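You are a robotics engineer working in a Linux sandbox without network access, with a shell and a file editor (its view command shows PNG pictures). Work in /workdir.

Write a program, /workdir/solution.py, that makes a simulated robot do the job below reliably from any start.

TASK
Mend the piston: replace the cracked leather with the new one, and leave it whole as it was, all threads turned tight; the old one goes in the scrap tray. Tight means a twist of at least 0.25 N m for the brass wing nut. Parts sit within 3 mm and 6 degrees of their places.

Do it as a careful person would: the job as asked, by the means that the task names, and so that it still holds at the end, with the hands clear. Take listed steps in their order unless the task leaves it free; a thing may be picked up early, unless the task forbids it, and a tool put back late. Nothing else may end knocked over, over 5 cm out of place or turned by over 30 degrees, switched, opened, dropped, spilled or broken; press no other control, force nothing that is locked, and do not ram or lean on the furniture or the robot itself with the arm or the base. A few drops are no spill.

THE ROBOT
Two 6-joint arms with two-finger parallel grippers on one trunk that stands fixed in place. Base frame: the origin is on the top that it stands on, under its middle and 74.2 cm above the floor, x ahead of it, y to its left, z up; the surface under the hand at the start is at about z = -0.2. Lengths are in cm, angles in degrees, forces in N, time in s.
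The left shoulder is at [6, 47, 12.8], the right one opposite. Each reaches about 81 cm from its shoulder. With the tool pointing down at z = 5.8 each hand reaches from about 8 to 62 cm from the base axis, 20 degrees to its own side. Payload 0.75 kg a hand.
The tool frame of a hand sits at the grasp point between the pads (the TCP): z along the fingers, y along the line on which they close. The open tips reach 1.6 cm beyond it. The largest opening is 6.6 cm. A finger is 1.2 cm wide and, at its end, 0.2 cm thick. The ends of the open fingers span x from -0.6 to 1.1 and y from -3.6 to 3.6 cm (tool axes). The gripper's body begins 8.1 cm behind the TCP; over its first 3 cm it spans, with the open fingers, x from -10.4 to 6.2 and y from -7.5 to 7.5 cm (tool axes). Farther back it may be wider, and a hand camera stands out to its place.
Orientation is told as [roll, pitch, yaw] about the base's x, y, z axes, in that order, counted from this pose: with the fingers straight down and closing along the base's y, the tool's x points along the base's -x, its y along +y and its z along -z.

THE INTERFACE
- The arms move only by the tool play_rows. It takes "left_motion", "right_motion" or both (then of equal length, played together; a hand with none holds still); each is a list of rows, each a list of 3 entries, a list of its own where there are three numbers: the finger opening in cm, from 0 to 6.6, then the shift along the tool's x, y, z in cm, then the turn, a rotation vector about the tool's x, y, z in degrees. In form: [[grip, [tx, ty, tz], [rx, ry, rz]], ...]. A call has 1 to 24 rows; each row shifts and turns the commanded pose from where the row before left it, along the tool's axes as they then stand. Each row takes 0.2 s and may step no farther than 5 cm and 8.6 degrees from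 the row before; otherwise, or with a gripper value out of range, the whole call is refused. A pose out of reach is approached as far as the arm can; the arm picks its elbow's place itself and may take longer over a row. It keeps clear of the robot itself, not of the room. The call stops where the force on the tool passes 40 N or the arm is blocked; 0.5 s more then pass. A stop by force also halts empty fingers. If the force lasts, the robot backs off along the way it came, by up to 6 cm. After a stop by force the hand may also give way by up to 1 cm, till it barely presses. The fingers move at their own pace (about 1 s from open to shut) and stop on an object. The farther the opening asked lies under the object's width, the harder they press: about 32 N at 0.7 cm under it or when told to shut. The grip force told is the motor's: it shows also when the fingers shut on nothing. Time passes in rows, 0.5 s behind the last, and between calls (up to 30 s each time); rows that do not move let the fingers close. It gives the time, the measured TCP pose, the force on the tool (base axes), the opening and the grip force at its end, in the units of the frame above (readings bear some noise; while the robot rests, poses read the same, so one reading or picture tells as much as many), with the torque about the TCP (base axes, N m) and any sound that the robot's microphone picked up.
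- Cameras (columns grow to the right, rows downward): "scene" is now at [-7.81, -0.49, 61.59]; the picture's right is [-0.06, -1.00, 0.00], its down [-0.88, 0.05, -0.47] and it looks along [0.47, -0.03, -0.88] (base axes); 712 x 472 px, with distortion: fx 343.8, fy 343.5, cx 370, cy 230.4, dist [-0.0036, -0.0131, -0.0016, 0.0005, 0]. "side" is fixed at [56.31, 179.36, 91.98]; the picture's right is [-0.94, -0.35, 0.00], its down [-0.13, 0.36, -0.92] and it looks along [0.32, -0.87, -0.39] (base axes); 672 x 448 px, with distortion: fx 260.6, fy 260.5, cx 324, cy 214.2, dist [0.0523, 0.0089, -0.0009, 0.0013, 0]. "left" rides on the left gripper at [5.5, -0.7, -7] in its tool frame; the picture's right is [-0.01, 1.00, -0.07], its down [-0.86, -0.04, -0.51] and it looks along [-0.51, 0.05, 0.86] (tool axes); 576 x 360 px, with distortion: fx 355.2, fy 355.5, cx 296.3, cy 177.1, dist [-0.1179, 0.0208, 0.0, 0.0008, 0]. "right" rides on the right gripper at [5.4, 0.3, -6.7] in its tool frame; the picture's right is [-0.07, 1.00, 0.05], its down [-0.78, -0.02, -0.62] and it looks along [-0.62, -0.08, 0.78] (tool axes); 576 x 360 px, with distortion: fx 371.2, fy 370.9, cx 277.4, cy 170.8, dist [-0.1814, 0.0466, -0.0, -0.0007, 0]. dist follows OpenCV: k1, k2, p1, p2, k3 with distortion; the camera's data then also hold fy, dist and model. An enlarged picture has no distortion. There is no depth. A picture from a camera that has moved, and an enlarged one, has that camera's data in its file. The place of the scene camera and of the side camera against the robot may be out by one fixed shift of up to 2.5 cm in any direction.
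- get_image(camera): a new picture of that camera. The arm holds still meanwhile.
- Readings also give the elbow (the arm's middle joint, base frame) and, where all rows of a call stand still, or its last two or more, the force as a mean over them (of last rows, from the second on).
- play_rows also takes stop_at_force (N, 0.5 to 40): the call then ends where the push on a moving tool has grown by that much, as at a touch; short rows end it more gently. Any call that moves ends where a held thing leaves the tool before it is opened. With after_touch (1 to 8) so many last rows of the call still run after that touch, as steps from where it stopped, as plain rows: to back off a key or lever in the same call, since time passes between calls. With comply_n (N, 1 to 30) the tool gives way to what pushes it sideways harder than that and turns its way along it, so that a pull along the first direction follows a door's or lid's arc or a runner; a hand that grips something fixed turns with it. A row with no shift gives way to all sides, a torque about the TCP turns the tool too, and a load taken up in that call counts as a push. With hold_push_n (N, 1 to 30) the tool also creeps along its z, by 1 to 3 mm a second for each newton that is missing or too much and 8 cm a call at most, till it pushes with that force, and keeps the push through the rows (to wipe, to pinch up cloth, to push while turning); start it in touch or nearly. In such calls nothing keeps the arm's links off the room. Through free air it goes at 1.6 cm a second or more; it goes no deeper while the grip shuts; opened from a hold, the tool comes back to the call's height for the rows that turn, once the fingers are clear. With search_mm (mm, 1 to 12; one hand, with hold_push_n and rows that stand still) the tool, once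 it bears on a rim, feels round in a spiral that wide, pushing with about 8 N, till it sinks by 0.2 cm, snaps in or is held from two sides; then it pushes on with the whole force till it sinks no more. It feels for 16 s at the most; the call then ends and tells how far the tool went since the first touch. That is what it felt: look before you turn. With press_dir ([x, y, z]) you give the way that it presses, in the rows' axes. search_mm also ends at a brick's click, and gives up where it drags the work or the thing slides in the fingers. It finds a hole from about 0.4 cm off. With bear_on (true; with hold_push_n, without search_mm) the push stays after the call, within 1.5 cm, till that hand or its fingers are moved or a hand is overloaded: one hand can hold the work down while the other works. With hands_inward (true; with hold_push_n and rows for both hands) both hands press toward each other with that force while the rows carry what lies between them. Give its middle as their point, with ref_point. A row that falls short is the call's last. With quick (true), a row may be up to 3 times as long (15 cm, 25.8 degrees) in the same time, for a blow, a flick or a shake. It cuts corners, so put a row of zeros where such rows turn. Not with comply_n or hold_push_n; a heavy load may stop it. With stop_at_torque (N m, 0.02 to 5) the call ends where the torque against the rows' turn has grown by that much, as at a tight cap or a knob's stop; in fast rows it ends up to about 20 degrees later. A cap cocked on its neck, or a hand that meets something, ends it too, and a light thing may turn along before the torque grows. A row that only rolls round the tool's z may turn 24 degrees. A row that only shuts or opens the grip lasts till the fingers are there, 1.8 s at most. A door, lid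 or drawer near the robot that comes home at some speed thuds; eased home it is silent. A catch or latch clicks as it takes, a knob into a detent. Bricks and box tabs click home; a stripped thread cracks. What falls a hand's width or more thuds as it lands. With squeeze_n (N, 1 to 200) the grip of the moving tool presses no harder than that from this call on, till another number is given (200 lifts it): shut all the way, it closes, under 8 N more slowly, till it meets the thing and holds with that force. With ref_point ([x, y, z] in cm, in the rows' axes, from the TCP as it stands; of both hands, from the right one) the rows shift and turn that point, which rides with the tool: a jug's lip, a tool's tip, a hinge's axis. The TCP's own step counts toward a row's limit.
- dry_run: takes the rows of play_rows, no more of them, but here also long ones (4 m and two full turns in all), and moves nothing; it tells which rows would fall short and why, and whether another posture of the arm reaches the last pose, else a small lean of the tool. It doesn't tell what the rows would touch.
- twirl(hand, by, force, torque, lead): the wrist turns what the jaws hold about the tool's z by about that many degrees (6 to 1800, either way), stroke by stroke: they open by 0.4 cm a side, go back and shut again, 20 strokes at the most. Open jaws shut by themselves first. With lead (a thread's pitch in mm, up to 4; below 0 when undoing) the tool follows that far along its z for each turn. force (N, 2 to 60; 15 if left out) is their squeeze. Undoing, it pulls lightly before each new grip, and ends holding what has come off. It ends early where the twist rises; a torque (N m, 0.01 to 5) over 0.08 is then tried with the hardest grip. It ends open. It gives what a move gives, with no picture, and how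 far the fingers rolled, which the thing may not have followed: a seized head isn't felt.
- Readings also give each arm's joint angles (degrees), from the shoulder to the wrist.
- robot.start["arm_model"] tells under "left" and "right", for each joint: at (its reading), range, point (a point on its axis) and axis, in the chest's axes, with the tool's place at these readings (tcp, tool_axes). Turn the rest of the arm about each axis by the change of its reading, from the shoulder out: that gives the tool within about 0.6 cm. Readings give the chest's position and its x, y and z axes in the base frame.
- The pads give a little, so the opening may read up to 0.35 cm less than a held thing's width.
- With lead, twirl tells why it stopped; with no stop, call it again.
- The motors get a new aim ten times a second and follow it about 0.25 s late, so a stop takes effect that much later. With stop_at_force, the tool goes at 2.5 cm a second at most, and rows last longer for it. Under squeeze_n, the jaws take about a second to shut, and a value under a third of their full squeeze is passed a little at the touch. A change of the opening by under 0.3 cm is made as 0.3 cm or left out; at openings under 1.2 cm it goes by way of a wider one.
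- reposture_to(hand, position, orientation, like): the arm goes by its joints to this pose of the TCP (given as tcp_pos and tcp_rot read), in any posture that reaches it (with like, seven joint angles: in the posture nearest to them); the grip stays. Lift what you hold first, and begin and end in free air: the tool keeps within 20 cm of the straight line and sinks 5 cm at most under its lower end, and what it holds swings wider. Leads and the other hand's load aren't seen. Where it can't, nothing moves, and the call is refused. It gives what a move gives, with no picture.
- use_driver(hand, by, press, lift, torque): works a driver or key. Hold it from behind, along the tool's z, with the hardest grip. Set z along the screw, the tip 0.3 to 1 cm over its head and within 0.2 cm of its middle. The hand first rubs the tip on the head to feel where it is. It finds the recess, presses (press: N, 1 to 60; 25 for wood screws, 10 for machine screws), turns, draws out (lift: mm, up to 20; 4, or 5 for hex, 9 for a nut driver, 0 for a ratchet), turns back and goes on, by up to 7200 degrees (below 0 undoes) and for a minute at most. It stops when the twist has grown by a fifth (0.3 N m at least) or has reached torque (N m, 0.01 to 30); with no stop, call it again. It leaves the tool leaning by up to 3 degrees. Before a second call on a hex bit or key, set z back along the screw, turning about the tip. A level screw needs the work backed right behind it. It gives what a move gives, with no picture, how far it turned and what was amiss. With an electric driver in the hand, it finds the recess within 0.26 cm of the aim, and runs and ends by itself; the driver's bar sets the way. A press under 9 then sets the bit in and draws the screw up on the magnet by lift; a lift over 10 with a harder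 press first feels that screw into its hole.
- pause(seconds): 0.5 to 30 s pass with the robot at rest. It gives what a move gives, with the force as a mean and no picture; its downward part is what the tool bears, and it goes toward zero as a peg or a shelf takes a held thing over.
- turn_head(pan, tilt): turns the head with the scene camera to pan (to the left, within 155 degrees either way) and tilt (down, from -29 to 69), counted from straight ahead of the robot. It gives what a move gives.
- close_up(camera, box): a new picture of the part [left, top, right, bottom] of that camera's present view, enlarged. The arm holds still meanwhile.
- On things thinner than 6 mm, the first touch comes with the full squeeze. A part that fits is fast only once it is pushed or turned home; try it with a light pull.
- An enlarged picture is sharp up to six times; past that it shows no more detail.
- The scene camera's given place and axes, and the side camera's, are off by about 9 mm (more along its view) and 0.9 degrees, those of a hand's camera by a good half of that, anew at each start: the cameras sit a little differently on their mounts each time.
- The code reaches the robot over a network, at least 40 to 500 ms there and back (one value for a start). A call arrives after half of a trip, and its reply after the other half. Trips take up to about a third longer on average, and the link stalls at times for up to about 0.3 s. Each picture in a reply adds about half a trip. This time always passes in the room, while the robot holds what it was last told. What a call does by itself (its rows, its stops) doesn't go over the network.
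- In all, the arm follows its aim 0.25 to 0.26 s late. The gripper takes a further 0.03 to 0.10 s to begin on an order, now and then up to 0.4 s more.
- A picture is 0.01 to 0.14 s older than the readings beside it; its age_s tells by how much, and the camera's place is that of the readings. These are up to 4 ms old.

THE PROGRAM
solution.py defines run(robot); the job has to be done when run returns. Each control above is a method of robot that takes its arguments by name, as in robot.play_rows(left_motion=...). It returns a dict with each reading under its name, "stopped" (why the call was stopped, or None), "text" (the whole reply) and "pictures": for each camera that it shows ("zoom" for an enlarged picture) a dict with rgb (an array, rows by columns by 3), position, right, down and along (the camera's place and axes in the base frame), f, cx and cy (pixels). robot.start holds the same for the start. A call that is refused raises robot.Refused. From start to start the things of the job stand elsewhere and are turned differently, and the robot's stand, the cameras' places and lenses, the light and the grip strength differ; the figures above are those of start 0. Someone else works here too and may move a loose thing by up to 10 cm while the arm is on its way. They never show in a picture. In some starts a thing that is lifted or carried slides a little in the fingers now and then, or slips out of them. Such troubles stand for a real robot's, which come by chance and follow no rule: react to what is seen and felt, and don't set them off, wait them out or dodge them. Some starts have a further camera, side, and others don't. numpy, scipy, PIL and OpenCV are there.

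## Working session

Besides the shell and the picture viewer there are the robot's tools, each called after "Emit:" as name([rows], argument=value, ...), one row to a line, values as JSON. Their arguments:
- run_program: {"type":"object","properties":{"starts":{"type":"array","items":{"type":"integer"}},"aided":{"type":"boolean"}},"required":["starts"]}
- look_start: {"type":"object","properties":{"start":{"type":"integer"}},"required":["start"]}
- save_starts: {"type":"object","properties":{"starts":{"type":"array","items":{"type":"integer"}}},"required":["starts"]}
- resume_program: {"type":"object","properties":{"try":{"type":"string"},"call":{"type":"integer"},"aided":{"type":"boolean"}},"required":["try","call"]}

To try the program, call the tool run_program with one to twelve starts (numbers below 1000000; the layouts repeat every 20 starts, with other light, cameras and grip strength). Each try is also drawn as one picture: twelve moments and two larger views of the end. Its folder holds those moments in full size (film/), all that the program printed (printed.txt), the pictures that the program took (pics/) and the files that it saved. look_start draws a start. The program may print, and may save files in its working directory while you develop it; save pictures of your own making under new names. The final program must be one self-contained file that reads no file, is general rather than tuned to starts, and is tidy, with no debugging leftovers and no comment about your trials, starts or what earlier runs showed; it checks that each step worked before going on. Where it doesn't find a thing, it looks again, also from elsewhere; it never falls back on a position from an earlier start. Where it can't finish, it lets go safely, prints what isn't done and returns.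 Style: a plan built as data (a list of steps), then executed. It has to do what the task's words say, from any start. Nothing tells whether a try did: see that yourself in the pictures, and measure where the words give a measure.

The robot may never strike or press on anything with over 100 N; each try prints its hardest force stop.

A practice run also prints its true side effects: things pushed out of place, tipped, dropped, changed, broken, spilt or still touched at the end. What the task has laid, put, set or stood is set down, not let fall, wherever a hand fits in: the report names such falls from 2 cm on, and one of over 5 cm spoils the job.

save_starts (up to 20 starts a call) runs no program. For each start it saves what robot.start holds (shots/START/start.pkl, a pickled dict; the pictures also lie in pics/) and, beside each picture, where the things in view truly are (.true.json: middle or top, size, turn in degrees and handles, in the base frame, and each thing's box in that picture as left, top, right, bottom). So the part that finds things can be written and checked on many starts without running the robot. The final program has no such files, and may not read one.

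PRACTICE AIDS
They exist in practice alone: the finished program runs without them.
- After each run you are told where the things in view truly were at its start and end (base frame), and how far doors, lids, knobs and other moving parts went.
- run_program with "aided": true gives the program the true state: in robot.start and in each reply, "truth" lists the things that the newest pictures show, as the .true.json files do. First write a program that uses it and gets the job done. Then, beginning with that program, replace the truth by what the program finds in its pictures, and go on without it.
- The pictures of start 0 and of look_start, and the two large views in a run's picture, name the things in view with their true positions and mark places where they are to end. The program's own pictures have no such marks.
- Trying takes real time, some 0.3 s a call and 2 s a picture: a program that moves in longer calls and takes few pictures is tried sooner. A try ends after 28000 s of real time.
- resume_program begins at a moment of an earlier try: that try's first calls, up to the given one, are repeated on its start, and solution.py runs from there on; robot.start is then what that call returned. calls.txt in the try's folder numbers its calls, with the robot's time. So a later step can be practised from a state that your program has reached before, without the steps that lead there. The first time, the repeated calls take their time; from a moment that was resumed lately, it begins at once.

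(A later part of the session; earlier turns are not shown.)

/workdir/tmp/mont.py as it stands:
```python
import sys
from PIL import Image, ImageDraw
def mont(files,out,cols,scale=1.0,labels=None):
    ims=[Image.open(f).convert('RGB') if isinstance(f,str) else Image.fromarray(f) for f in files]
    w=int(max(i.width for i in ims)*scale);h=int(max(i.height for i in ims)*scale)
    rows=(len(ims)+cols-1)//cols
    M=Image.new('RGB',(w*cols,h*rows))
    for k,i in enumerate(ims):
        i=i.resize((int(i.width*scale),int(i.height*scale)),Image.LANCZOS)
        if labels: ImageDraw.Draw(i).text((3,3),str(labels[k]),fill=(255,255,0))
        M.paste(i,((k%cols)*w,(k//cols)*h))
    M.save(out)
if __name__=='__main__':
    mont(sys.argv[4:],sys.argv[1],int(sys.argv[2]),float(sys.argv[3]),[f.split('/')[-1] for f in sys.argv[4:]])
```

```bash
cd /workdir && cat src/h_job.py dev/aid.py dev/hooks.py build.py tmp/o.sh
```

```text
# ---------------------------------------------------------------- the job

THREAD_PITCH = 0.2


class Job:
    def __init__(self, robot):
        self.robot = robot
        self.bench = Bench()
        self.hands = Hands(robot, self.bench)
        self.nut = None  # the nut's pose in the piston's frame, while it is on the rod

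    @property
    def arm(self):
        return self.hands.arm

    def state(self, tag, rod=None):  #dev
        a = self.arm; p = apply(inverse(rod) @ a.tool, PAD) + PIVOT * self.bench.size * UP if rod is not None else apply(a.tool, PAD) - self.bench.table * UP  #dev
        trace("   ", tag, p / self.bench.size, "w", a.width, "F", last(a.name + "_force"), "T", a.twist, "spin", round(a.joints[5]), "t", last("clock"))  #dev

    def clear_view(self):
        for arm in self.hands.arms:
            arm.look()
            arm.reset_aim()
            self.hands.arm = arm
            self.hands.park()

    def calibrate(self):
        """Looks at the piston with both hands, and solves for its place and size and the joints' offsets."""
        bench, arms, sights = self.bench, self.hands.arms, []
        guess, foot = bench.piston, apply(bench.piston @ bench.level(0), [0, 0, 0])
        spread = np.r_[np.tile([1.3, 1, 1, 3, 3, 2.5], 2), 1.5, 1.5, 1.5, 1, 0.05]

        def unpack(values):
            values = values * spread
            return dict(zip(arms, values[:12].reshape(2, 6))), twisted(guess, [*values[12:15], 0, 0, values[15]]), 1 + values[16]

        def misfit(values):
            offsets, piston, size = unpack(values)
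            return np.concatenate([values] + [
                twist_between(piston, arm.tool_at(joints, offsets[arm]) @ arm.camera @ pose(size * seen[:3, 3], seen[:3, :3]))
                * [20, 20, 12, 4, 4, 3] for arm, joints, seen in sights])

        values = np.zeros(len(spread))
        for arm in sorted(arms, key=lambda arm: -norm(arm.shoulder - foot)):
            self.hands.use(arm)
            for index, (back, height, lean, turn) in enumerate(((10, 25, 0, 0), (10, 13, 20, 35), (5, 20, 0, -35))):
                azimuth = bearing(foot - arm.shoulder) - turn * np.sign(arm.middle[0])
                options = [pose(foot - back * heading(azimuth) + height * UP, tool_axes(azimuth, lean + more))
                           for more in range(0, 41, 5)]
                self.hands.travel(next(option for option in options if arm.reaches(option, 22)))
                view = arm.look()
                guesses = [bench.piston] if index else [
                    twisted(bench.piston, [0, 0, rise, *tilt, 0])
                    for rise in (-2, 0, 2) for tilt in ((0, 0), (4, 0), (-4, 0), (0, 4), (0, -4))]
                support, found = locate(view, bench.piston_shape(), guesses, [1, 1, 1, 4, 4, 4], 40 if index else 90)
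                seen = inverse(view.frame) @ found
                sights.append((arm, arm.joints, pose(seen[:3, 3] / bench.size, seen[:3, :3])))
                values = least_squares(misfit, values, loss="soft_l1", f_scale=3).x
                offsets, bench.piston, bench.size = unpack(values)
                for each in arms:
                    each.offsets = offsets[each]
                trace("calib", support, values * spread, bench.size, "res", abs(misfit(values)[17:]).max())  #dev
        self.nut = bench.level(NUT.seat)

    # Looking.

    def see_rod(self, view, stack=None):
        """The piston's pose as this arm, in its present posture, sees it."""
        bench, hands = self.bench, self.hands
        screens = moved(self.arm.tool @ hands.hold, bench.shape(hands.held)) if hands.held else []
        stack = [part for part in (bench.stack if stack is None else stack) if part is not NUT]
        if NUT in bench.stack and not hands.held:
            screens = moved(bench.piston @ self.nut, bench.shape(NUT))
        support, rod = locate(view, bench.piston_shape(stack), [bench.piston], [0.08, 0.08, 0.08, 0.15, 0.15, 0.3], 12, screens)
        trace("  rod", support, twist_between(bench.piston, rod))  #dev
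        if support < SEEN:
            raise Trouble("the piston is not in sight")
        return rod

    def see_nut(self):
        """Measures the nut's height and turn on the rod; gives the piston's pose."""
        view = self.arm.look()
        rod = self.see_rod(view)
        for turns in ([0], range(-90, 90, 10)):
            guesses = [rod @ self.nut @ pose(axes=rot_z(turn)) for turn in turns]
            support, place = locate(view, self.bench.shape(NUT), guesses, [0.01, 0.01, 0.3, 0.3, 0.3, 10], 0)
            if support > SEEN + 0.05:
                nut = inverse(rod) @ place
                self.nut = pose(nut[2, 3] * UP, rot_z(bearing(nut[:3, 0])))
                trace("  nut", support, self.nut_gap, bearing(nut[:3, 0]), [(truth_of(NUT.name) or {}).get(k) for k in ("foot_top_z", "yaw", "tilt")])  #dev
                return rod
        raise Trouble("the nut is not in sight")

    @property
    def nut_gap(self):
        return self.nut[2, 3] - self.bench.level(NUT.seat)[2, 3]

    # Choosing.

    def over_rod(self, part):
        """Where the fingertips are while the part is on its seat, and while it is clear of the rod."""
        return [(self.bench.piston @ self.bench.level(height + part.grip_height))[:3, 3] for height in (part.seat, ROD_TOP + 1.2)]

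    def over_place(self, part, point):
        low = point + part.grip_height * self.bench.size * UP
        return [low, low + 4 * UP]

    def choose_grasp(self, part, *stations):
        """The arm, the lean of the fingers and the azimuth at the first station that suit all stations."""
        choices = [(np.inf, None, 0, 0)]
        for lean, arm in product(range(0, 43, 6), self.hands.arms):
            cost = lean + 10 * (arm is not self.arm)
            if cost < min(choices, key=first)[0]:
                found = [self.hands.best_azimuth(arm, lean, *station, ignore=part) for station in stations]
                choices.append((cost + sum(map(first, found)), arm, lean, found[0][1]))
        cost, arm, lean, azimuth = min(choices, key=first)
        if arm is None:
            raise Trouble(f"no arm can carry the {part.name} there")
        trace("  grasp", arm.name, lean, azimuth - bearing(stations[0][0] - arm.shoulder), cost)  #dev
        self.hands.use(arm)
        return tool_axes(azimuth, lean)

    def free_spot(self, part):
        """A bare place on the table for the held part."""
        bench, arm = self.bench, self.arm
        obstacles, choices = bench.obstacles(), []
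        for point in lattice(np.arange(5.0, bench.piston[0, 3] + 4, 1.5), np.arange(-33.0, 34, 1.5), [bench.table]):
            away = norm((point - arm.shoulder)[:2]) - 20 * np.sin(np.radians(self.hands.lean))
            if 22 < away < 46 and norm((point - bench.tray[:3, 3])[:2]) > 8:
                room = clearance(point[None] + 0.5 * UP, obstacles) - part.radius
                from_rod = norm((point - bench.piston[:3, 3])[:2])
                choices.append((max(5.5 - room, 0) ** 2 + 0.3 * max(14 - from_rod, 0) ** 2 + 0.1 * from_rod, point))
        return min(choices, key=first)[1]

    # Taking and putting.

    def reach_for(self, part, place, axes):
        """Lowers the open fingers round the part, and grips it."""
        arm, size = self.arm, self.bench.size
        goal = tips_at(apply(place, part.grip_height * size * UP), axes)
        if OPEN / 2 - part.radius * size < 0.8:
            above = shifted(goal, (part.height - part.grip_height + 0.5) * size * UP)
            arm.follow(arm.line(above))
            arm.settle(above, upright=0.3)
        arm.follow(arm.line(goal, 1.2))
        arm.settle(goal, across=0.1)
        self.hands.close_on(part, place, 20)

    def take_off_rod(self, part, *stations):
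        bench, hands = self.bench, self.hands
        low, high = self.over_rod(part)
        axes = self.choose_grasp(part, (low, high), *stations)
        hands.travel(tips_at(high, axes))
        rod = self.see_rod(self.arm.look())
        self.reach_for(part, rod @ bench.level(part.seat), axes)
        bench.stack.remove(part)
        self.arm.follow(self.arm.line(shifted(self.arm.tool, norm(high - low) * rod[:3, 2]), 0.7))
        self.state("lifted", rod)  #dev
        hands.check_grip()

    def see_lying(self, part, view):
        guess = self.bench.lying[part]
        support, place = locate(view, self.bench.shape(part), [guess], [0.5, 0.5, 0.15, 0.5, 0.5, 8], 40)
        trace("  lying", part.name, support, twist_between(guess, place), place[2, 3] - self.bench.table)  #dev
        if support < SEEN:
            del self.bench.lying[part]
            raise Trouble(f"the {part.name} is not where it was")
        self.bench.lying[part] = place
        return place

    def pick_up(self, part, *stations):
        bench, hands = self.bench, self.hands
        low, high = self.over_place(part, bench.lying[part][:3, 3])
        if part is NUT:
            axes = tool_axes(self.nut_azimuth(bench.lying[part], 0, -1))
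        else:
            axes = self.choose_grasp(part, (low, high), *stations)
        hands.travel(tips_at(high, axes))
        place = self.see_lying(part, self.arm.look())
        self.reach_for(part, place, axes)
        del bench.lying[part]
        self.arm.follow(self.arm.line(shifted(self.arm.tool, 4 * UP)))
        hands.check_grip()

    def set_down(self, part, point):
        bench, hands, arm = self.bench, self.hands, self.arm
        opening = min(arm.width + 1.2, OPEN)
        cost, azimuth = hands.best_azimuth(arm, hands.lean, *self.over_place(part, point), width=opening)
        hands.travel(hands.carrying(pose(point + 4 * UP), azimuth))
        hands.see_hold(arm.look())
        arm.follow(arm.line(hands.carrying(pose(point - 0.4 * UP), azimuth), 0.7), free=False)
        self.state("down")  #dev
        place = arm.tool @ hands.hold
        hands.release(opening)
        bench.lying[part] = pose(place[:3, 3], rot_z(bearing(place[:3, 0])))
        arm.follow(arm.line(shifted(arm.tool, 4 * UP)))
        self.see_lying(part, arm.look())
        arm.opening = OPEN

    def thread_on(self, part, azimuth):
        """Brings the held part over the rod and lowers it till the rod is in its hole."""
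        bench, hands, arm = self.bench, self.hands, self.arm
        hands.travel(hands.carrying(bench.piston @ bench.level(ROD_TOP + 0.8), azimuth))
        for attempt in range(4):
            view = arm.look()
            hands.see_hold(view)
            rod = self.see_rod(view)
            above, inside = (hands.carrying(rod @ bench.level(ROD_TOP + rise), azimuth) for rise in (0.4, -0.7))
            arm.follow(arm.line(above))
            arm.settle(above, across=0.06, upright=0.25)
            arm.follow(arm.line(inside, 0.2), free=False)
            self.state("enter", rod)  #dev
            short = (arm.tool - inside)[2, 3]
            trace("  short", short)  #dev
            if short < 0.35:
                return rod
            arm.follow([arm.joints_for(shifted(inside, 0.2 * UP + 0.35 * min(share * 1.5, 1) * heading(1080 * share))) for share in np.linspace(0, 1, 22)] + [arm.joints_for(inside)], free=False)
            self.state("wiggled", rod)  #dev
            short = (arm.tool - inside)[2, 3]
            trace("  short", short)  #dev
            if short < 0.35:
                return rod
            arm.follow(arm.line(shifted(above, 0.4 * UP)))
        raise Trouble(f"the {part.name} does not go onto the rod")

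    def put_on_rod(self, part):
        bench, hands, arm = self.bench, self.hands, self.arm
        cost, azimuth = hands.best_azimuth(arm, hands.lean, *self.over_rod(part))
        rod = self.thread_on(part, azimuth)
        seated, clear = (hands.carrying(rod @ bench.level(height), azimuth) for height in (part.seat, ROD_TOP + 1))
        arm.follow(arm.line(shifted(seated, -0.4 * UP), 0.5), free=False)
        self.state("seated", rod)  #dev
        trace("  seat short", (arm.tool - seated)[2, 3])  #dev
        hands.release()
        bench.stack.append(part)
        arm.follow(arm.line(clear))
        view = arm.look()
        seat = self.see_rod(view) @ bench.level(part.seat)
        support, place = locate(view, bench.shape(part), [seat], [0.1, 0.1, 0.3, 3, 3, 1], 0, moved(rod, bench.piston_shape(bench.stack[:-1])))
        trace("  on rod", support, twist_between(seat, place), truth_of(part.name))  #dev

    # The nut.

    def nut_azimuth(self, nut, near, way):
        """The hand's azimuth for a grip on the hub, just behind the wings as they turn that way."""
        natural = bearing(nut[:3, 3] - self.arm.shoulder) + near
        return natural + wrap(bearing(nut[:3, 0]) + 22.5 * way - natural, 180)

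    def at_nut(self, rod, azimuth, rise=0.0):
        axes = swing(UP, rod[:3, 2]) @ tool_axes(azimuth)
        return tips_at(apply(rod @ self.nut, (NUT.grip_height + rise) * UP) + 0.2 * axes[:, 0], axes)

    def grip_nut(self, way, near):
        """With the open fingers round the nut: looks at it, and grips it."""
        arm = self.arm
        rod = self.see_nut()
        goal = self.at_nut(rod, self.nut_azimuth(rod @ self.nut, near, way))
        if norm(twist_between(arm.tool, goal) / [0.4, 0.4, 0.4, 3, 3, 3]) > 1:
            arm.follow(arm.sweep(arm.joints, arm.joints_for(goal)))
        arm.settle(goal, across=0.17, upright=0.17)
        self.hands.close_on(NUT, rod @ self.nut, 30)
        return rod

    def spin(self, rod, angle, rise, step=20, **options):
        """Turns the hand about the rod."""
        start = inverse(rod) @ self.arm.tool
        path = [self.arm.joints_for(rod @ pose(share * rise * UP, rot_z(share * angle)) @ start)
                for share in eased(abs(angle) / step)]
        self.arm.follow(path, free=self.hands.held is None, quick=step > 8, **options)

    def turn_nut(self, rod, angle, push=0.0, **options):
        rise = THREAD_PITCH * angle / 360
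        self.spin(rod, angle, rise - push, **options)
        self.nut = self.nut @ pose(rise * UP, rot_z(angle))
        self.state("turned", rod)  #dev

    def swing_back(self, rod, angle):
        self.hands.held = None
        self.arm.grip(OPEN)
        azimuth = bearing(-self.arm.tool[:3, 0])
        self.arm.follow([self.arm.joints_for(self.at_nut(rod, azimuth + share * angle)) for share in eased(9)], quick=True)

    def unscrew(self):
        bench, hands = self.bench, self.hands
        hands.use(min(hands.arms, key=lambda arm: norm(arm.shoulder - bench.piston[:3, 3])))
        arm = self.arm
        hands.travel(self.at_nut(bench.piston, self.nut_azimuth(bench.piston @ self.nut, -30, 1), 1.0))
        for stroke in range(30):
            rod = self.grip_nut(1, -30)
            self.turn_nut(rod, arm.joints[5] + 90)
            if self.nut_gap > 0.55:
                before = arm.tool
                arm.follow(arm.line(shifted(before, 0.45 * UP), 0.3), free=False)
                self.state("pulled", rod)  #dev
                trace("   ", truth_of(NUT.name))  #dev
                if (arm.tool - before)[2, 3] > 0.3:
                    try:
                        arm.follow(arm.line(shifted(before, (2.3 - self.nut_gap) * UP), 0.3), free=False)
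                        hands.check_grip()
                        bench.stack.remove(NUT)
                        return
                    except Trouble:
                        pass
            self.swing_back(rod, -180)
        raise Trouble("the nut does not come off")

    def screw_on(self):
        bench, hands = self.bench, self.hands
        hands.use(min(hands.arms, key=lambda arm: norm(arm.shoulder - bench.piston[:3, 3])))
        self.pick_up(NUT)
        arm = self.arm
        azimuth = bearing(bench.piston[:3, 3] - arm.shoulder) + 90
        hands.travel(hands.carrying(bench.piston @ bench.level(ROD_TOP + 0.8), azimuth))
        view = arm.look()
        hands.see_hold(view)
        rod = self.see_rod(view)
        above, inside = (hands.carrying(rod @ bench.level(ROD_TOP + rise), azimuth) for rise in (0.4, -0.7))
        arm.follow(arm.line(above))
        arm.settle(above, across=0.06, upright=0.25)
        for k in range(3):
            arm.follow(arm.line(shifted(inside, -0.4 * k * UP), 0.2), free=False)
            self.state("enter", rod)  #dev
            if (arm.tool - inside)[2, 3] + 0.4 * k > 0.3:
                break
        self.nut = inverse(rod) @ arm.tool @ hands.hold
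        trace("   gap", self.nut_gap, truth_of(NUT.name))  #dev
        self.turn_nut(rod, -180, 0.3, step=8)
        bench.stack.append(NUT)
        self.nut = pose(self.nut[2, 3] * UP, rot_z(bearing(self.nut[:3, 0])))
        for stroke in range(22):
            self.swing_back(rod, 180)
            rod = self.grip_nut(-1, 30)
            try:
                self.turn_nut(rod, arm.joints[5] - 90, **(dict(step=3, stop_at_torque=0.12) if self.nut_gap < 0.2 else {}))
            except Halted:
                break
        for k in range(25):
            r = self.robot.pause(seconds=0.5)
            trace("tight", arm.joints[5], arm.twist, r[arm.name + "_torque"], arm.width, truth_of(NUT.name))  #dev
            if abs(arm.twist) > 0.5:
                break
            arm.aim = twisted(arm.aim, [0, 0, 0, 0, 0, 2])
            arm.send([np.array([0, 0, 0, 0, 0, 2.0])])
        arm.grip(OPEN)
        hands.held = None
        self.see_nut()

    def lay_aside(self, part):
        if part is NUT:
            self.unscrew()
        else:
            self.take_off_rod(part)
        self.set_down(part, self.free_spot(part))

    def scrap(self, part):
        floor = self.bench.tray[:3, 3] + 0.45 * UP
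        self.take_off_rod(part, self.over_place(part, floor))
        self.set_down(part, floor)

    def mount(self, part):
        self.pick_up(part, self.over_rod(part))
        self.put_on_rod(part)

    def withdraw(self):
        self.hands.park()


PLAN = [
    ("clear_view",), ("survey",), ("calibrate",), ("survey2",),
    *[("lay_aside", part) for part in (NUT, SPACER, GUARD, VALVE, FOLLOWER)],
    ("scrap", OLD_LEATHER),
    *[("mount", part) for part in (NEW_LEATHER, FOLLOWER, VALVE, GUARD, SPACER)],
    ("screw_on",), ("withdraw",),
]


def run(robot):
    job = Job(robot)
    for action, *parts in PLAN:
        trace("STEP", action, *[p.name for p in parts], last("clock"))  #dev
        getattr(job, action)(*parts)
    for a in job.hands.arms: trace(a.lead.round(2).tolist())  #dev
def _survey(self):
    b = self.bench
    c = truth_of('cracked leather'); n = truth_of('brass wing nut'); z0 = truth_of('scrap tray')['foot_top_z'][0]
    b.piston = pose([*c['centre'][:2], z0 + PIVOT], rot_z(c['yaw'])); self.P0 = b.piston @ b.level(0)
def _survey2(self):
    b = self.bench; W = b.piston @ b.level(0) @ inverse(self.P0); z0 = self.P0[2, 3]
    t = truth_of('scrap tray'); b.tray = W @ pose([*t['centre'][:2], z0], rot_z(t['yaw'])); b.tray_size = tuple(t['size'])
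    b.lying[NEW_LEATHER] = W @ pose([*truth_of('new leather')['centre'][:2], z0])
Job.survey = _survey; Job.survey2 = _survey2

# ======================= dev hooks
import pickle, sys, time, traceback, os
np.set_printoptions(precision=2, suppress=True, linewidth=220)
_OUT = None; _LOG = []; _N = [0]; _DIR = '.'
def trace(*a):
    print(f"[{len(_LOG)-1}]", *[round(float(x), 3) if isinstance(x, (float, np.floating)) else x for x in a], file=_OUT or sys.stdout, flush=True)
def snap(view, bodies, screens=(), label=''):
    k = 2
    im = cv2.resize(view.rgb, None, fx=k, fy=k, interpolation=cv2.INTER_CUBIC)
    im = cv2.LUT(im, (255 * (np.arange(256) / 255.) ** 0.7).astype(np.uint8))
    if bodies:
        _, o, px, n = view.outline(bodies, screens)
        for p, i in zip(px, o): cv2.circle(im, tuple(np.round(((p + .5) * k - .5) * 16).astype(int)), 14, [(255, 0, 255), (0, 255, 255), (0, 0, 255)][i % 3], -1, cv2.LINE_AA, 4)
    _N[0] += 1
    cv2.putText(im, f"{len(_LOG)-1} {label if isinstance(label, str) else round(float(label), 2)}", (8, 36), 0, 1.3, (255, 255, 0), 3)
    cv2.imwrite(f"{_DIR}/s{len(_LOG)-1:04d}_{_N[0]:03d}.jpg", im[..., ::-1], [1, 85])
class Recorder:
    def __init__(s, robot):
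        s.r = robot; s.start = robot.start; s.Refused = robot.Refused; _LOG.append(('start', {}, robot.start))
    def __getattr__(s, n):
        def call(**k):
            try: r = getattr(s.r, n)(**k)
            except s.Refused as e:
                _LOG.append((n, k, {'refused': str(e)})); trace('REFUSED', n, e); raise
            _LOG.append((n, k, r))
            if r.get('stopped'): trace('STOPPED', n, r['stopped'])
            odd = {q: r[q] for q in r if not q.startswith(('left_', 'right_', 'chest', 'head', 'taken', 'left joints', 'right joints', 'stopped')) and q not in ('stopped', 'text', 'clock', 'pictures', 'truth')}
            if odd: trace('NOTE', n, odd)
            return r
        return call
def truth_of(name):
    for n, k, r in _LOG[::-1]:
        for o in r.get('truth') or []:
            if o['name'] == name and 'centre' in o: return o
def last(key):
    for n, k, r in _LOG[::-1]:
        if key in r: return r[key]
_run = run
def run(robot):
    global _OUT
    _OUT = open(_DIR + '/out.txt', 'w'); t = time.process_time()
    try: _run(Recorder(robot))
    except Exception: trace(traceback.format_exc()); print(traceback.format_exc()[-900:])
    finally:
        trace('END calls', len(_LOG), 'pics', sum(len(r.get('pictures', ())) for n, k, r in _LOG), 'clock', last('clock'), 'cpu', time.process_time() - t)
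        if _DIR == '.': pickle.dump(_LOG, open('log.pkl', 'wb'))
import sys,glob,re
# usage: build.py final | dev [extra files...]
s=''.join(open(f).read() for f in sorted(glob.glob('/workdir/src/*.py')))
if sys.argv[1]=='final':
    s=''.join(l for l in s.splitlines(True) if not l.rstrip().endswith('#dev')).rstrip()+'\n'
else:
    s+=''.join(open(f).read() for f in sys.argv[2:])+open('/workdir/dev/hooks.py').read()
compile(s,'solution.py','exec')
open('/workdir/solution.py','w').write(s);print(len(s.splitlines()),'lines')
#!/bin/bash
# o.sh RUN from to [grep-args]
f=$(ls -d /workdir/runs/*$1 2>/dev/null | tail -1)/out.txt; [ "$1" = r ] && f=/workdir/tmp/replay/out.txt
a=$2; b=$3; shift 3
awk -v a=$a -v b=$b '{if(match($0,/^\[[0-9]+\]/)) n=substr($0,2,RLENGTH-2)+0; if(n>=a&&n<=b)print}' $f | sed "s/'name': '[a-z ]*', //; s/'size.*'yaw'//; s/  */ /g; s/\[ /[/g; s/'foot_top_z'//" | grep "${@:-.}" | cut -c1-170
```

```bash
cd /workdir; cat tmp/lib.py tmp/show.py tmp/replay.py tmp/dry.py; ls runs
```

```text
import pickle,sys,json,glob,time
sys.path[:0]=['/workdir/tmp','/workdir/dev']
from mont import mont
for f in sorted(glob.glob('/workdir/src/*.py')): exec(compile(open(f).read(),f,'exec'))
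trace=snap=lambda *a,**k:None
np.set_printoptions(precision=2, suppress=True, linewidth=200)
def tcp(r,h): return pose(r[h+'_tcp_pos'],Rotation.from_euler('xyz',r[h+'_tcp_rot'],degrees=True).as_matrix()@TOOL_DOWN)
def truth(r,name): return [o for o in r['truth'] if o['name']==name and 'centre' in o][0]
def draw(view,bodies,screens=(),k=2,crop=None):
    im=cv2.resize(view.rgb,None,fx=k,fy=k,interpolation=cv2.INTER_CUBIC)
    im=(255*(im/255.)**0.7).astype(np.uint8)
    _,o,px,n=view.outline(bodies,screens)
    for p,i in zip(px,o): cv2.circle(im,tuple(np.round(((p+.5)*k-.5)*16).astype(int)),12,[(255,0,255),(0,255,255),(0,0,255)][i%3],-1,cv2.LINE_AA,4)
    if crop:
        c=((px.max(0)+px.min(0))/2*k).astype(int) if len(px) else np.array([300,300])
        x=int(np.clip(c[0]-crop[0]//2,0,im.shape[1]-crop[0]));y=int(np.clip(c[1]-crop[1]//2,0,im.shape[0]-crop[1]))
        im=im[y:y+crop[1],x:x+crop[0]]
    return im
import sys,glob;sys.path.insert(0,'/workdir/tmp')
from mont import mont
from PIL import Image
import numpy as np
# show.py run cols scale calls...   (c=crop)
run=glob.glob(f'/workdir/runs/*{sys.argv[1]}')[-1] if sys.argv[1]!='r' else '/workdir/tmp/replay'
cols=int(sys.argv[2]);sc=sys.argv[3];crop=sc.endswith('c');sc=float(sc.rstrip('c'))
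fs=sorted(glob.glob(run+'/s0*.jpg')+glob.glob(run+'/s1*.jpg'));num=lambda f:int(f.split('/')[-1][1:5])
sel=[]
for a in sys.argv[4:]:
    lo,hi=(a.split('-')*2)[:2];sel+=[f for f in fs if int(lo)<=num(f)<=int(hi)]
ims=[np.array(Image.open(f)) for f in sel or fs]
if crop: ims=[i[0:620,280:880] for i in ims]
mont(ims,'/workdir/tmp/a.jpg',cols,sc);print(len(ims))
# replay.py RUN : runs the current solution.py on the logged replies
import sys,glob,pickle,os,shutil
run=glob.glob(f'/workdir/runs/*{sys.argv[1]}')[-1]
L=pickle.load(open(run+'/log.pkl','rb'))
class Done(BaseException): pass
class Fake:
    class Refused(Exception): pass
    start=L[0][2];i=0
    def __getattr__(s,n):
        def call(**k):
            s.i+=1
            if s.i>=len(L) or s.i>int((sys.argv+[9999])[2]): raise Done
            if L[s.i][0]!=n: print('diverged at',s.i,n,L[s.i][0]);raise Done
            if 'refused' in L[s.i][2]: raise s.Refused(L[s.i][2]['refused'])
            return L[s.i][2]
        return call
g={'__name__':'__main__'};exec(compile(open('/workdir/solution.py').read(),'solution.py','exec'),g)
shutil.rmtree('/workdir/tmp/replay',True);os.makedirs('/workdir/tmp/replay');g['_DIR']='/workdir/tmp/replay'
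try: g['run'](Fake())
except Done: pass
# dry.py START : a crude kinematic stand-in for the robot, to catch plain bugs and planning failures
import sys,glob,pickle,os,shutil,json
exec(compile(open('/workdir/solution.py').read(),'solution.py','exec'))
A=pickle.load(open('/workdir/tmp/layouts.pkl','rb'))
class Fake:
    class Refused(Exception): pass
    def __init__(s,n):
        s.start=pickle.load(open(f'/workdir/shots/{n}/start.pkl','rb'));s.start['truth']=list(A[n].values())
        s.a={h:Arm(s,h) for h in('left','right')};s.c={};s.w={'left':6.6,'right':6.6};s.t=0
    def rep(s):
        r={'stopped':None,'clock':round(s.t,1),'text':''};s.t+=.7
        for h,a in s.a.items():
            T=a.forward(a.joints);r.update({h+'_tcp_pos':T[:3,3],h+'_tcp_rot':Rotation.from_matrix(T[:3,:3]@TOOL_DOWN).as_euler('xyz',degrees=True),h+'_width':s.w[h],h+'_torque':[0,0,0],h+'_force':[0,0,0]})
        return r
    def step(s,h):
        a=s.a[h];q=a.backward(s.c[h]);assert q[2]>3 and abs(q[5])<175 and q[4]<126,q
        lo,hi=(q-(a.LEAD*a.lead_terms(q,np.full(6,d))).sum(1) for d in(1.,-1.));a.joints=np.clip(a.joints,lo,hi)
    def reposture_to(s,hand,position,orientation):
        s.c[hand]=pose(position,Rotation.from_euler('xyz',orientation,degrees=True).as_matrix()@TOOL_DOWN);s.step(hand);return s.rep()
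    def play_rows(s,**k):
        for h in s.a:
            for g,t,w in k.get(h+'_motion',[]):
                assert norm(t)<=5 and norm(w)<=(25.8 if k.get('quick') else 8.6)
                s.c[h]=twisted(s.c[h],np.r_[t,w]);s.step(h);s.t+=.2
                if g>0: s.w[h]=g
        if 'squeeze_n' in k: s.t+=1
        return s.rep()
    def pause(s,seconds): return s.rep()
    def get_image(s,camera): return {'pictures':{camera:s.start['pictures'][camera]}}
def locate(view,model,guesses,*a,**k): return .6,guesses[0]
_c=Hands.close_on
def close_on(self,part,*a,**k):
    F.w[self.arm.name]=2*part.grip_radius*self.bench.size;_c(self,part,*a,**k)
Hands.close_on=close_on
_s=Job.survey2
def s2(self):
    b=self.bench;t=b.table;b.size=truth_of('new leather')['size'][0]/5.62;b.piston[2,3]=t+PIVOT*b.size;self.nut=b.level(NUT.seat);_s(self)
Job.survey2=s2
os.makedirs('/workdir/tmp/replay',exist_ok=True);_DIR='/workdir/tmp/replay'
for n in sys.argv[1:]:
    _LOG.clear();F=Fake(int(n));run(F)
    T=open(_DIR+'/out.txt').read().splitlines()
    print(n,T[-1],[' '.join(l.split()[2:]) for l in T if ' grasp ' in l and l.split()[3:]!=['0','0.0','0.0']],[l for l in T if ' travel ' in l and float(l.split()[-2])<min(.3,float(l.split()[-1]))])
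002_start0
003_start0
003_start3
003_start9
004_start9
006_start13
007_start13
008_start13
009_start0
009_start1
009_start13
009_start9
```

```bash
cd /workdir && tmp/o.sh 009_start13 0 2000 -E "STEP|gripped|hold|lying|on rod|short|Trouble" | tail -70; ls runs/009_start13 | head -20; df -h /workdir | tail -1
```

```text
[0] STEP clear_view 0.0
[6] STEP survey 8.7
[6] STEP calibrate 8.7
[19] STEP survey2 35.7
[19] STEP lay_aside brass wing nut 35.7
[23] gripped brass wing nut 0.943 [-0.17 -0.11 0.16] 29.7
[28] gripped brass wing nut 0.933 [0.21 0.1 0.26] 29.8
[34] gripped brass wing nut 0.933 [-0.21 -0.11 0.24] 29.7
[39] gripped brass wing nut 0.933 [0.19 0.08 0.31] 29.8
[44] gripped brass wing nut 0.933 [-0.2 -0.12 0.27] 29.9
[49] gripped brass wing nut 0.943 [0.15 0.07 0.3 ] 30.1
[54] gripped brass wing nut 0.943 [-0.16 -0.08 0.41] 30.1
[59] gripped brass wing nut 0.933 [0.2 0.1 0.31] 29.9
[65] gripped brass wing nut 0.943 [-0.17 -0.09 0.34] 29.7
[71] gripped brass wing nut 0.943 [0.13 0.07 0.32] 29.9
[77] gripped brass wing nut 0.943 [-0.12 -0.07 0.23] 29.5
[83] gripped brass wing nut 0.943 [0.11 0.06 0.34] 29.8
[89] gripped brass wing nut 0.943 [-0.08 -0.05 0.34] 30.2
[95] gripped brass wing nut 0.943 [0.14 0.04 0.36] 30.1
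[101] gripped brass wing nut 0.943 [-0.11 -0.06 0.18] 30.0
[107] gripped brass wing nut 0.943 [0.14 0.11 0.33] 30.0
[113] hold 0.479 [0.08 0.03 0.06 0.56 -1.16 0.24] tips in part [0.08 0.04 0.27] tilt 1.425 0
[118] lying brass wing nut 0.529 [-0.07 0.05 0.04 0.25 -0.85 0.17] 0.003
[118] STEP lay_aside white spacer 221.2
[123] gripped white spacer 1.111 [-0.1 0.04 0.28] 17.2
[126] hold 0.51 [-0.15 -0.01 0.16 -0.38 2.64 -0. ] tips in part [0.06 -0.01 0.13] tilt 2.519 0
[131] lying white spacer 0.555 [-0.12 -0.19 0.3 0.03 -0.17 -0.01] 0.226
[131] STEP lay_aside steel valve guard 242.7
[135] gripped steel valve guard 2.079 [0.05 -0.03 0.57] 17.7
[138] hold 0.559 [-0.04 0. -0.02 -1.58 1.83 0.04] tips in part [0.06 -0.01 0.6 ] tilt 2.475 0
[143] lying steel valve guard 0.737 [-0. -0.03 0.06 0.03 -0.18 -0.01] -0.154
[143] STEP lay_aside red rubber valve 265.6
[147] gripped red rubber valve 1.057 [0.06 0.05 0.49] 17.2
[150] hold 0.576 [-0.03 0. -0.05 0.34 1.99 -0.03] tips in part [0.08 0.02 0.55] tilt 1.776 0
[155] lying red rubber valve 0.626 [-0.02 0.01 0.05 0.18 -0.11 -0.01] -0.112
[155] STEP lay_aside brass follower 289.7
[159] gripped brass follower 1.896 [-0.04 -0.07 1.25] 17.6
[162] hold 0.57 [-0.05 -0.01 -0.13 -0.18 1.81 -0. ] tips in part [-0.04 -0.01 1.38] tilt 1.741 1
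[167] lying brass follower 0.625 [-0.05 -0. 0.04 -0.35 0.02 -0.02] -0.208
[167] STEP scrap cracked leather 313.4
[177] gripped cracked leather 2.716 [-0.13 -0. 0.46] 17.8
[181] hold 0.433 [-0. 0.01 -0.09 0.09 -0.79 0.01] tips in part [-0.11 -0.04 0.55] tilt 0.573 1
[186] lying cracked leather 0.468 [-0.04 -0. 0.06 0.21 0.35 0.01] -0.02
[186] STEP mount new leather 341.9
[188] lying new leather 0.54 [0.02 0.02 -0.19 0.72 0.04 -0.02] -0.187
[191] gripped new leather 2.726 [-0.09 0.07 0.49] 17.0
[194] hold 0.428 [-0.01 0.06 -0.09 -0.31 0.11 0.02] tips in part [-0.03 0.03 0.57] tilt 0.164 1
[196] short -0.002
[197] seat short -0.049
[201] on rod 0.561 [0.02 0.07 0.01 2.48 -0.96 0. ] {'centre': [18.8, 8.3, 8.1], : -144.0, 'tilt': 0, : [7.3, 8.9]}
[201] STEP mount brass follower 368.7
[203] lying brass follower 0.61 [0. -0. -0.04 -0.21 0.02 -0.01] -0.246
[207] gripped brass follower 1.896 [0.04 -0.03 1.46] 17.9
[210] hold 0.543 [0.08 0.01 -0.05 -0.16 1.68 -0.01] tips in part [-0.09 -0.02 1.5 ] tilt 1.943 1
[213] short 0.129
[214] seat short -0.335
[218] on rod 0.786 [-0.03 -0.01 0.07 -0.04 1.21 0. ] {'centre': [18.8, 8.2, 8.9], : -80.0, 'tilt': 0, : [7.7, 10.2]}
[218] STEP mount red rubber valve 397.6
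[220] lying red rubber valve 0.652 [-0. -0.02 0.02 -0.25 -0.33 -0.02] -0.09
[223] gripped red rubber valve 0.716 [-0.05 0.12 0.72] 19.3
 raise Trouble(f"the {self.held.name} is not in the fingers")
<run_path>.Trouble: the red rubber valve is not in the fingers
calls.txt
film
film.png
log.pkl
out.txt
pics
printed.txt
s0008_001.jpg
s0010_002.jpg
s0012_003.jpg
s0015_004.jpg
s0017_005.jpg
s0019_006.jpg
s0021_007.jpg
s0021_008.jpg
s0027_009.jpg
s0027_010.jpg
s0032_011.jpg
s0032_012.jpg
s0038_013.jpg
/dev/vda        252G  2.1G   80G   3% /
```

```bash
cd /workdir && python tmp/show.py 009_start13 3 0.5 126 131 150 155 194 220 && ls runs/009_start13/film runs/009_start13/pics | head -30
```

```text
7
runs/009_start13/film:
00_0s.png
01_27s.png
02_46s.png
03_73s.png
04_100s.png
05_120s.png
06_154s.png
07_182s.png
08_231s.png
09_288s.png
10_340s.png
11_408s.png

runs/009_start13/pics:
000_left.json
000_left.png
000_right.json
000_right.png
000_scene.json
000_scene.png
000_side.json
000_side.png
001_left.json
001_left.png
004_right.json
004_right.png
010_right.json
010_right.png
012_right.json
```

View /workdir/tmp/a.jpg

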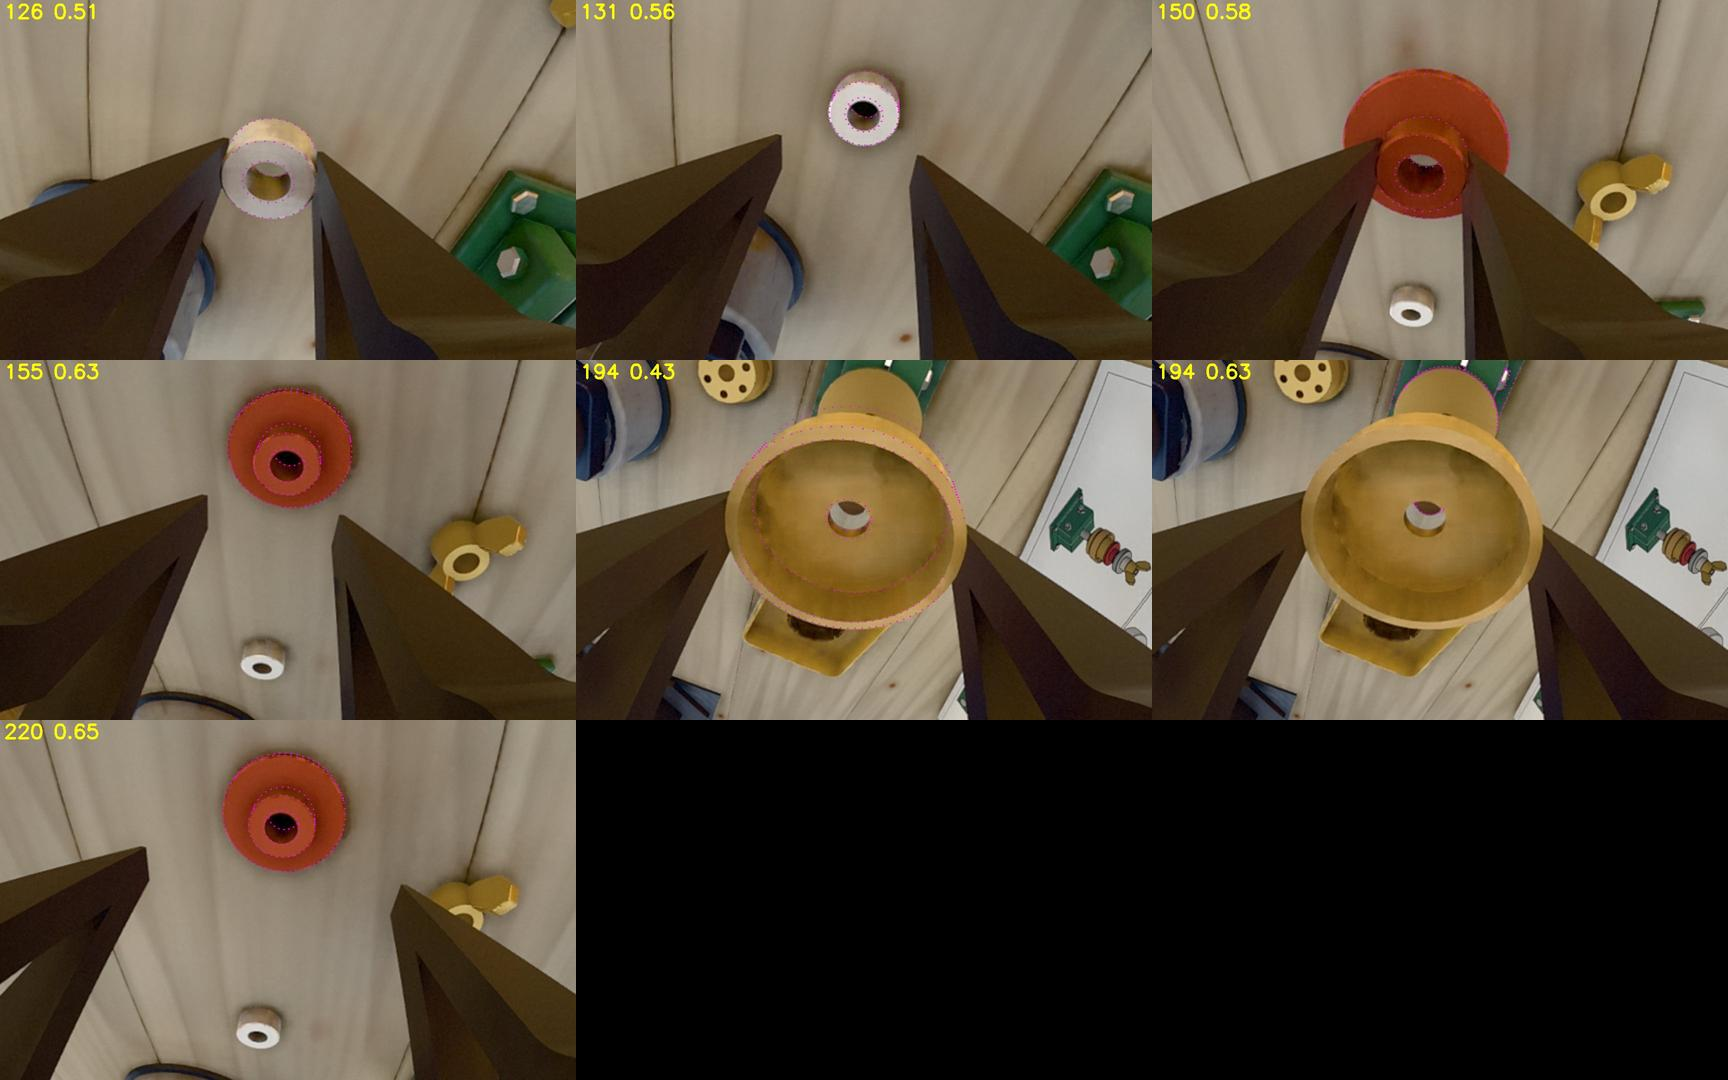

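View /workdir/start0/pics/000_scene.png

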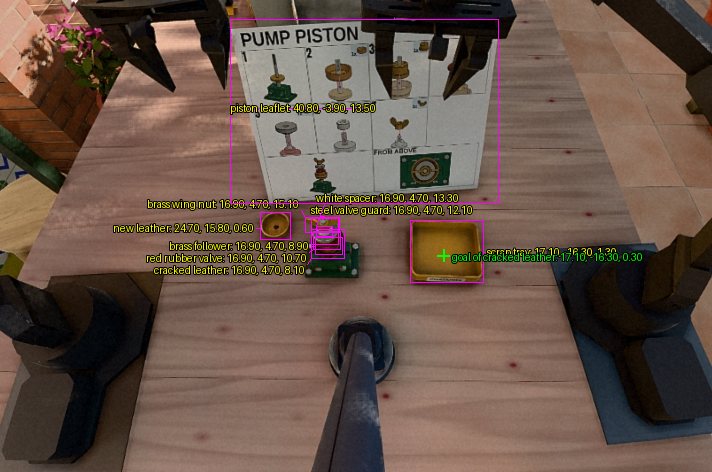

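```bash
cd /workdir && cat > tmp/t.py <<'E'
from lib import *
A=pickle.load(open('/workdir/tmp/layouts.pkl','rb'))
names=list(A[0].keys());print(names)
for nm in names:
    S=np.array([A[n][nm]['size'] for n in range(20) if nm in A[n]]);k=np.array([A[n]['cracked leather']['size'][0]/5.62 for n in range(20) if nm in A[n]])
    print(nm,len(S),(S/k[:,None]).mean(0).round(3).tolist(),(S/k[:,None]).std(0))
print(A[13])
E
cd tmp && python t.py; cat geo2.py
```

```text
['new leather', 'brass follower', 'red rubber valve', 'steel valve guard', 'white spacer', 'brass wing nut', 'cracked leather', 'piston leaflet', 'scrap tray']
new leather 20 [5.62, 5.62, 1.59] [0.   0.   0.03]
brass follower 20 [4.41, 4.183, 2.38] [0.04 0.04 0.04]
red rubber valve 20 [4.257, 4.059, 1.284] [0.02 0.02 0.03]
steel valve guard 20 [4.164, 3.971, 1.383] [0.03 0.03 0.02]
white spacer 20 [2.287, 2.168, 1.086] [0.04 0.04 0.03]
brass wing nut 20 [5.077, 2.094, 2.484] [0.04 0.04 0.03]
cracked leather 20 [5.62, 5.62, 1.59] [0.   0.   0.03]
piston leaflet 18 [41.665, 19.115, 26.325] [3.04 1.39 1.92]
scrap tray 20 [12.776, 10.699, 2.779] [1.03 0.76 0.2 ]
{'new leather': {'name': 'new leather', 'centre': [23.3, 0.2, 0.5], 'size': [5.8, 5.8, 1.6], 'yaw': -141.0, 'tilt': 0, 'foot_top_z': [-0.3, 1.3]}, 'brass follower': {'name': 'brass follower', 'centre': [18.8, 8.3, 8.9], 'size': [4.5, 4.3, 2.4], 'yaw': -85.0, 'tilt': 0, 'foot_top_z': [7.7, 10.2]}, 'red rubber valve': {'name': 'red rubber valve', 'centre': [18.8, 8.3, 10.8], 'size': [4.4, 4.2, 1.3], 'yaw': -85.0, 'tilt': 0, 'foot_top_z': [10.2, 11.5]}, 'steel valve guard': {'name': 'steel valve guard', 'centre': [18.8, 8.3, 12.2], 'size': [4.3, 4.1, 1.4], 'yaw': -85.0, 'tilt': 0, 'foot_top_z': [11.5, 12.9]}, 'white spacer': {'name': 'white spacer', 'centre':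 [18.8, 8.3, 13.5], 'size': [2.3, 2.2, 1.1], 'yaw': -85.0, 'tilt': 0, 'foot_top_z': [12.9, 14.0]}, 'brass wing nut': {'name': 'brass wing nut', 'centre': [18.8, 8.3, 15.3], 'size': [5.2, 2.1, 2.6], 'yaw': -85.0, 'tilt': 0, 'foot_top_z': [14.0, 16.6]}, 'cracked leather': {'name': 'cracked leather', 'centre': [18.8, 8.3, 8.1], 'size': [5.8, 5.8, 1.6], 'yaw': -85.0, 'tilt': 0, 'foot_top_z': [7.3, 8.9]}, 'scrap tray': {'name': 'scrap tray', 'centre': [22.8, -12.8, 1.1], 'size': [12.2, 11.3, 2.9], 'yaw': -95.0, 'tilt': 0, 'foot_top_z': [-0.3, 2.6], 'box': [71, 241, 87, 246]}, 'piston leaflet': {'name': 'piston leaflet', 'centre': [47.0, -0.1, 13.5], 'size': [43.9, 20.1, 27.8], 'yaw': -72.0, 'tilt': 0, 'foot_top_z': [-0.3, 27.4], 'box': [86, 218, 121, 249]}}
from calib import *
from geo import *
import fing
def fsolids(s,zb=-1.5):
    k=(1.6-zb)/3.122
    q=lambda x0,x1,y0,y1,z:[(x0,s*y0,z),(x1,s*y0,z),(x1,s*y1,z),(x0,s*y1,z)]
    return Prism(q(-.15,.845,0,.152,1.6),q(-.15-1.1*k,.845+.622*k,.3*k,.152+1.387*k,zb),spacing=.08)
FS=[fsolids(s,-6) for s in(1,-1)]
BU=[block((0,3.1),(s*.4,s*2.8),(-6,-3.2)) for s in(1,-1)]
def cover(v,T,w):
    for s,f,b in zip((1,-1),FS,BU):
        for so in(f,b):
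            P=apply(T@pose([0,s*w/2,0]),so.rims[0]);P=P[P[:,2]>.5]
            cv2.fillConvexPoly(v.covered,cv2.convexHull(v.project(P).round().astype(np.int32)),1)
    v.covered=cv2.dilate(v.covered,np.ones((7,7),np.uint8))
FG,CT=pickle.load(open('tmp/fing.pkl','rb'))
CT={k:T@pose([FG['xa']+.15,0,FG['z']-1.6]) for k,T in CT.items()}   # tool in camera
if __name__=='__main__':
    G={**G0,'kt':4.25,'px':4.95,'py':3.4,'pt':.6,'bt':1.05,'sz':2.3,'lr':2.76,'fr':2.6,'kg':.13,'ky':2.0,'bx':4.2}
    M=model(G);items=[];rng=np.random.default_rng(0)
    for st in(0,3,9):
        L=pickle.load(open(f'runs/003_start{st}/log.pkl','rb'));P,s=piston_truth(L[0][2])
        for i in [4,21,23,61,65,67,69,71,75,77,79,99,101,139,145,147,149,151,155,157]:
            h,pic=list(L[i][2]['pictures'].items())[0];v=View(pic);cam=v.told
            if h!='zoom':
                cover(v,CT[st,h],L[i-1][2][h+'_width']);cam=tcp(L[i-1][2],h)@inverse(CT[st,h])
            su,T,sd,sc=locate(v,M,inverse(cam)@P,s,100 if h=='zoom' else 50)
            print(st,i,round(su,2),twist_between(P,cam@T))
            if su>.38: items.append(dict(views=[v],p=np.zeros(6),spread=[1,1,1,4,4,4],bodies=lambda M,p,i,T=T,s=s:bodies(M,scaled(twisted(T,p),s)),k=1.6 if h=='zoom' else 1))
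    G=joint(G,list(G),model,items,[2.5,2,2,1.5,1.5,1.2,1,1,1,.8,.8])
    pickle.dump(G,open('tmp/geo.pkl','wb'))
    mont([draw(it['views'][0],it['bodies'](model(G),it['p'],0),k=2 if it['k']>1 else 3,crop=(600,720)) for it in[items[j] for j in(0,3,10,20,27,-1)]],'tmp/a.jpg',3)
```

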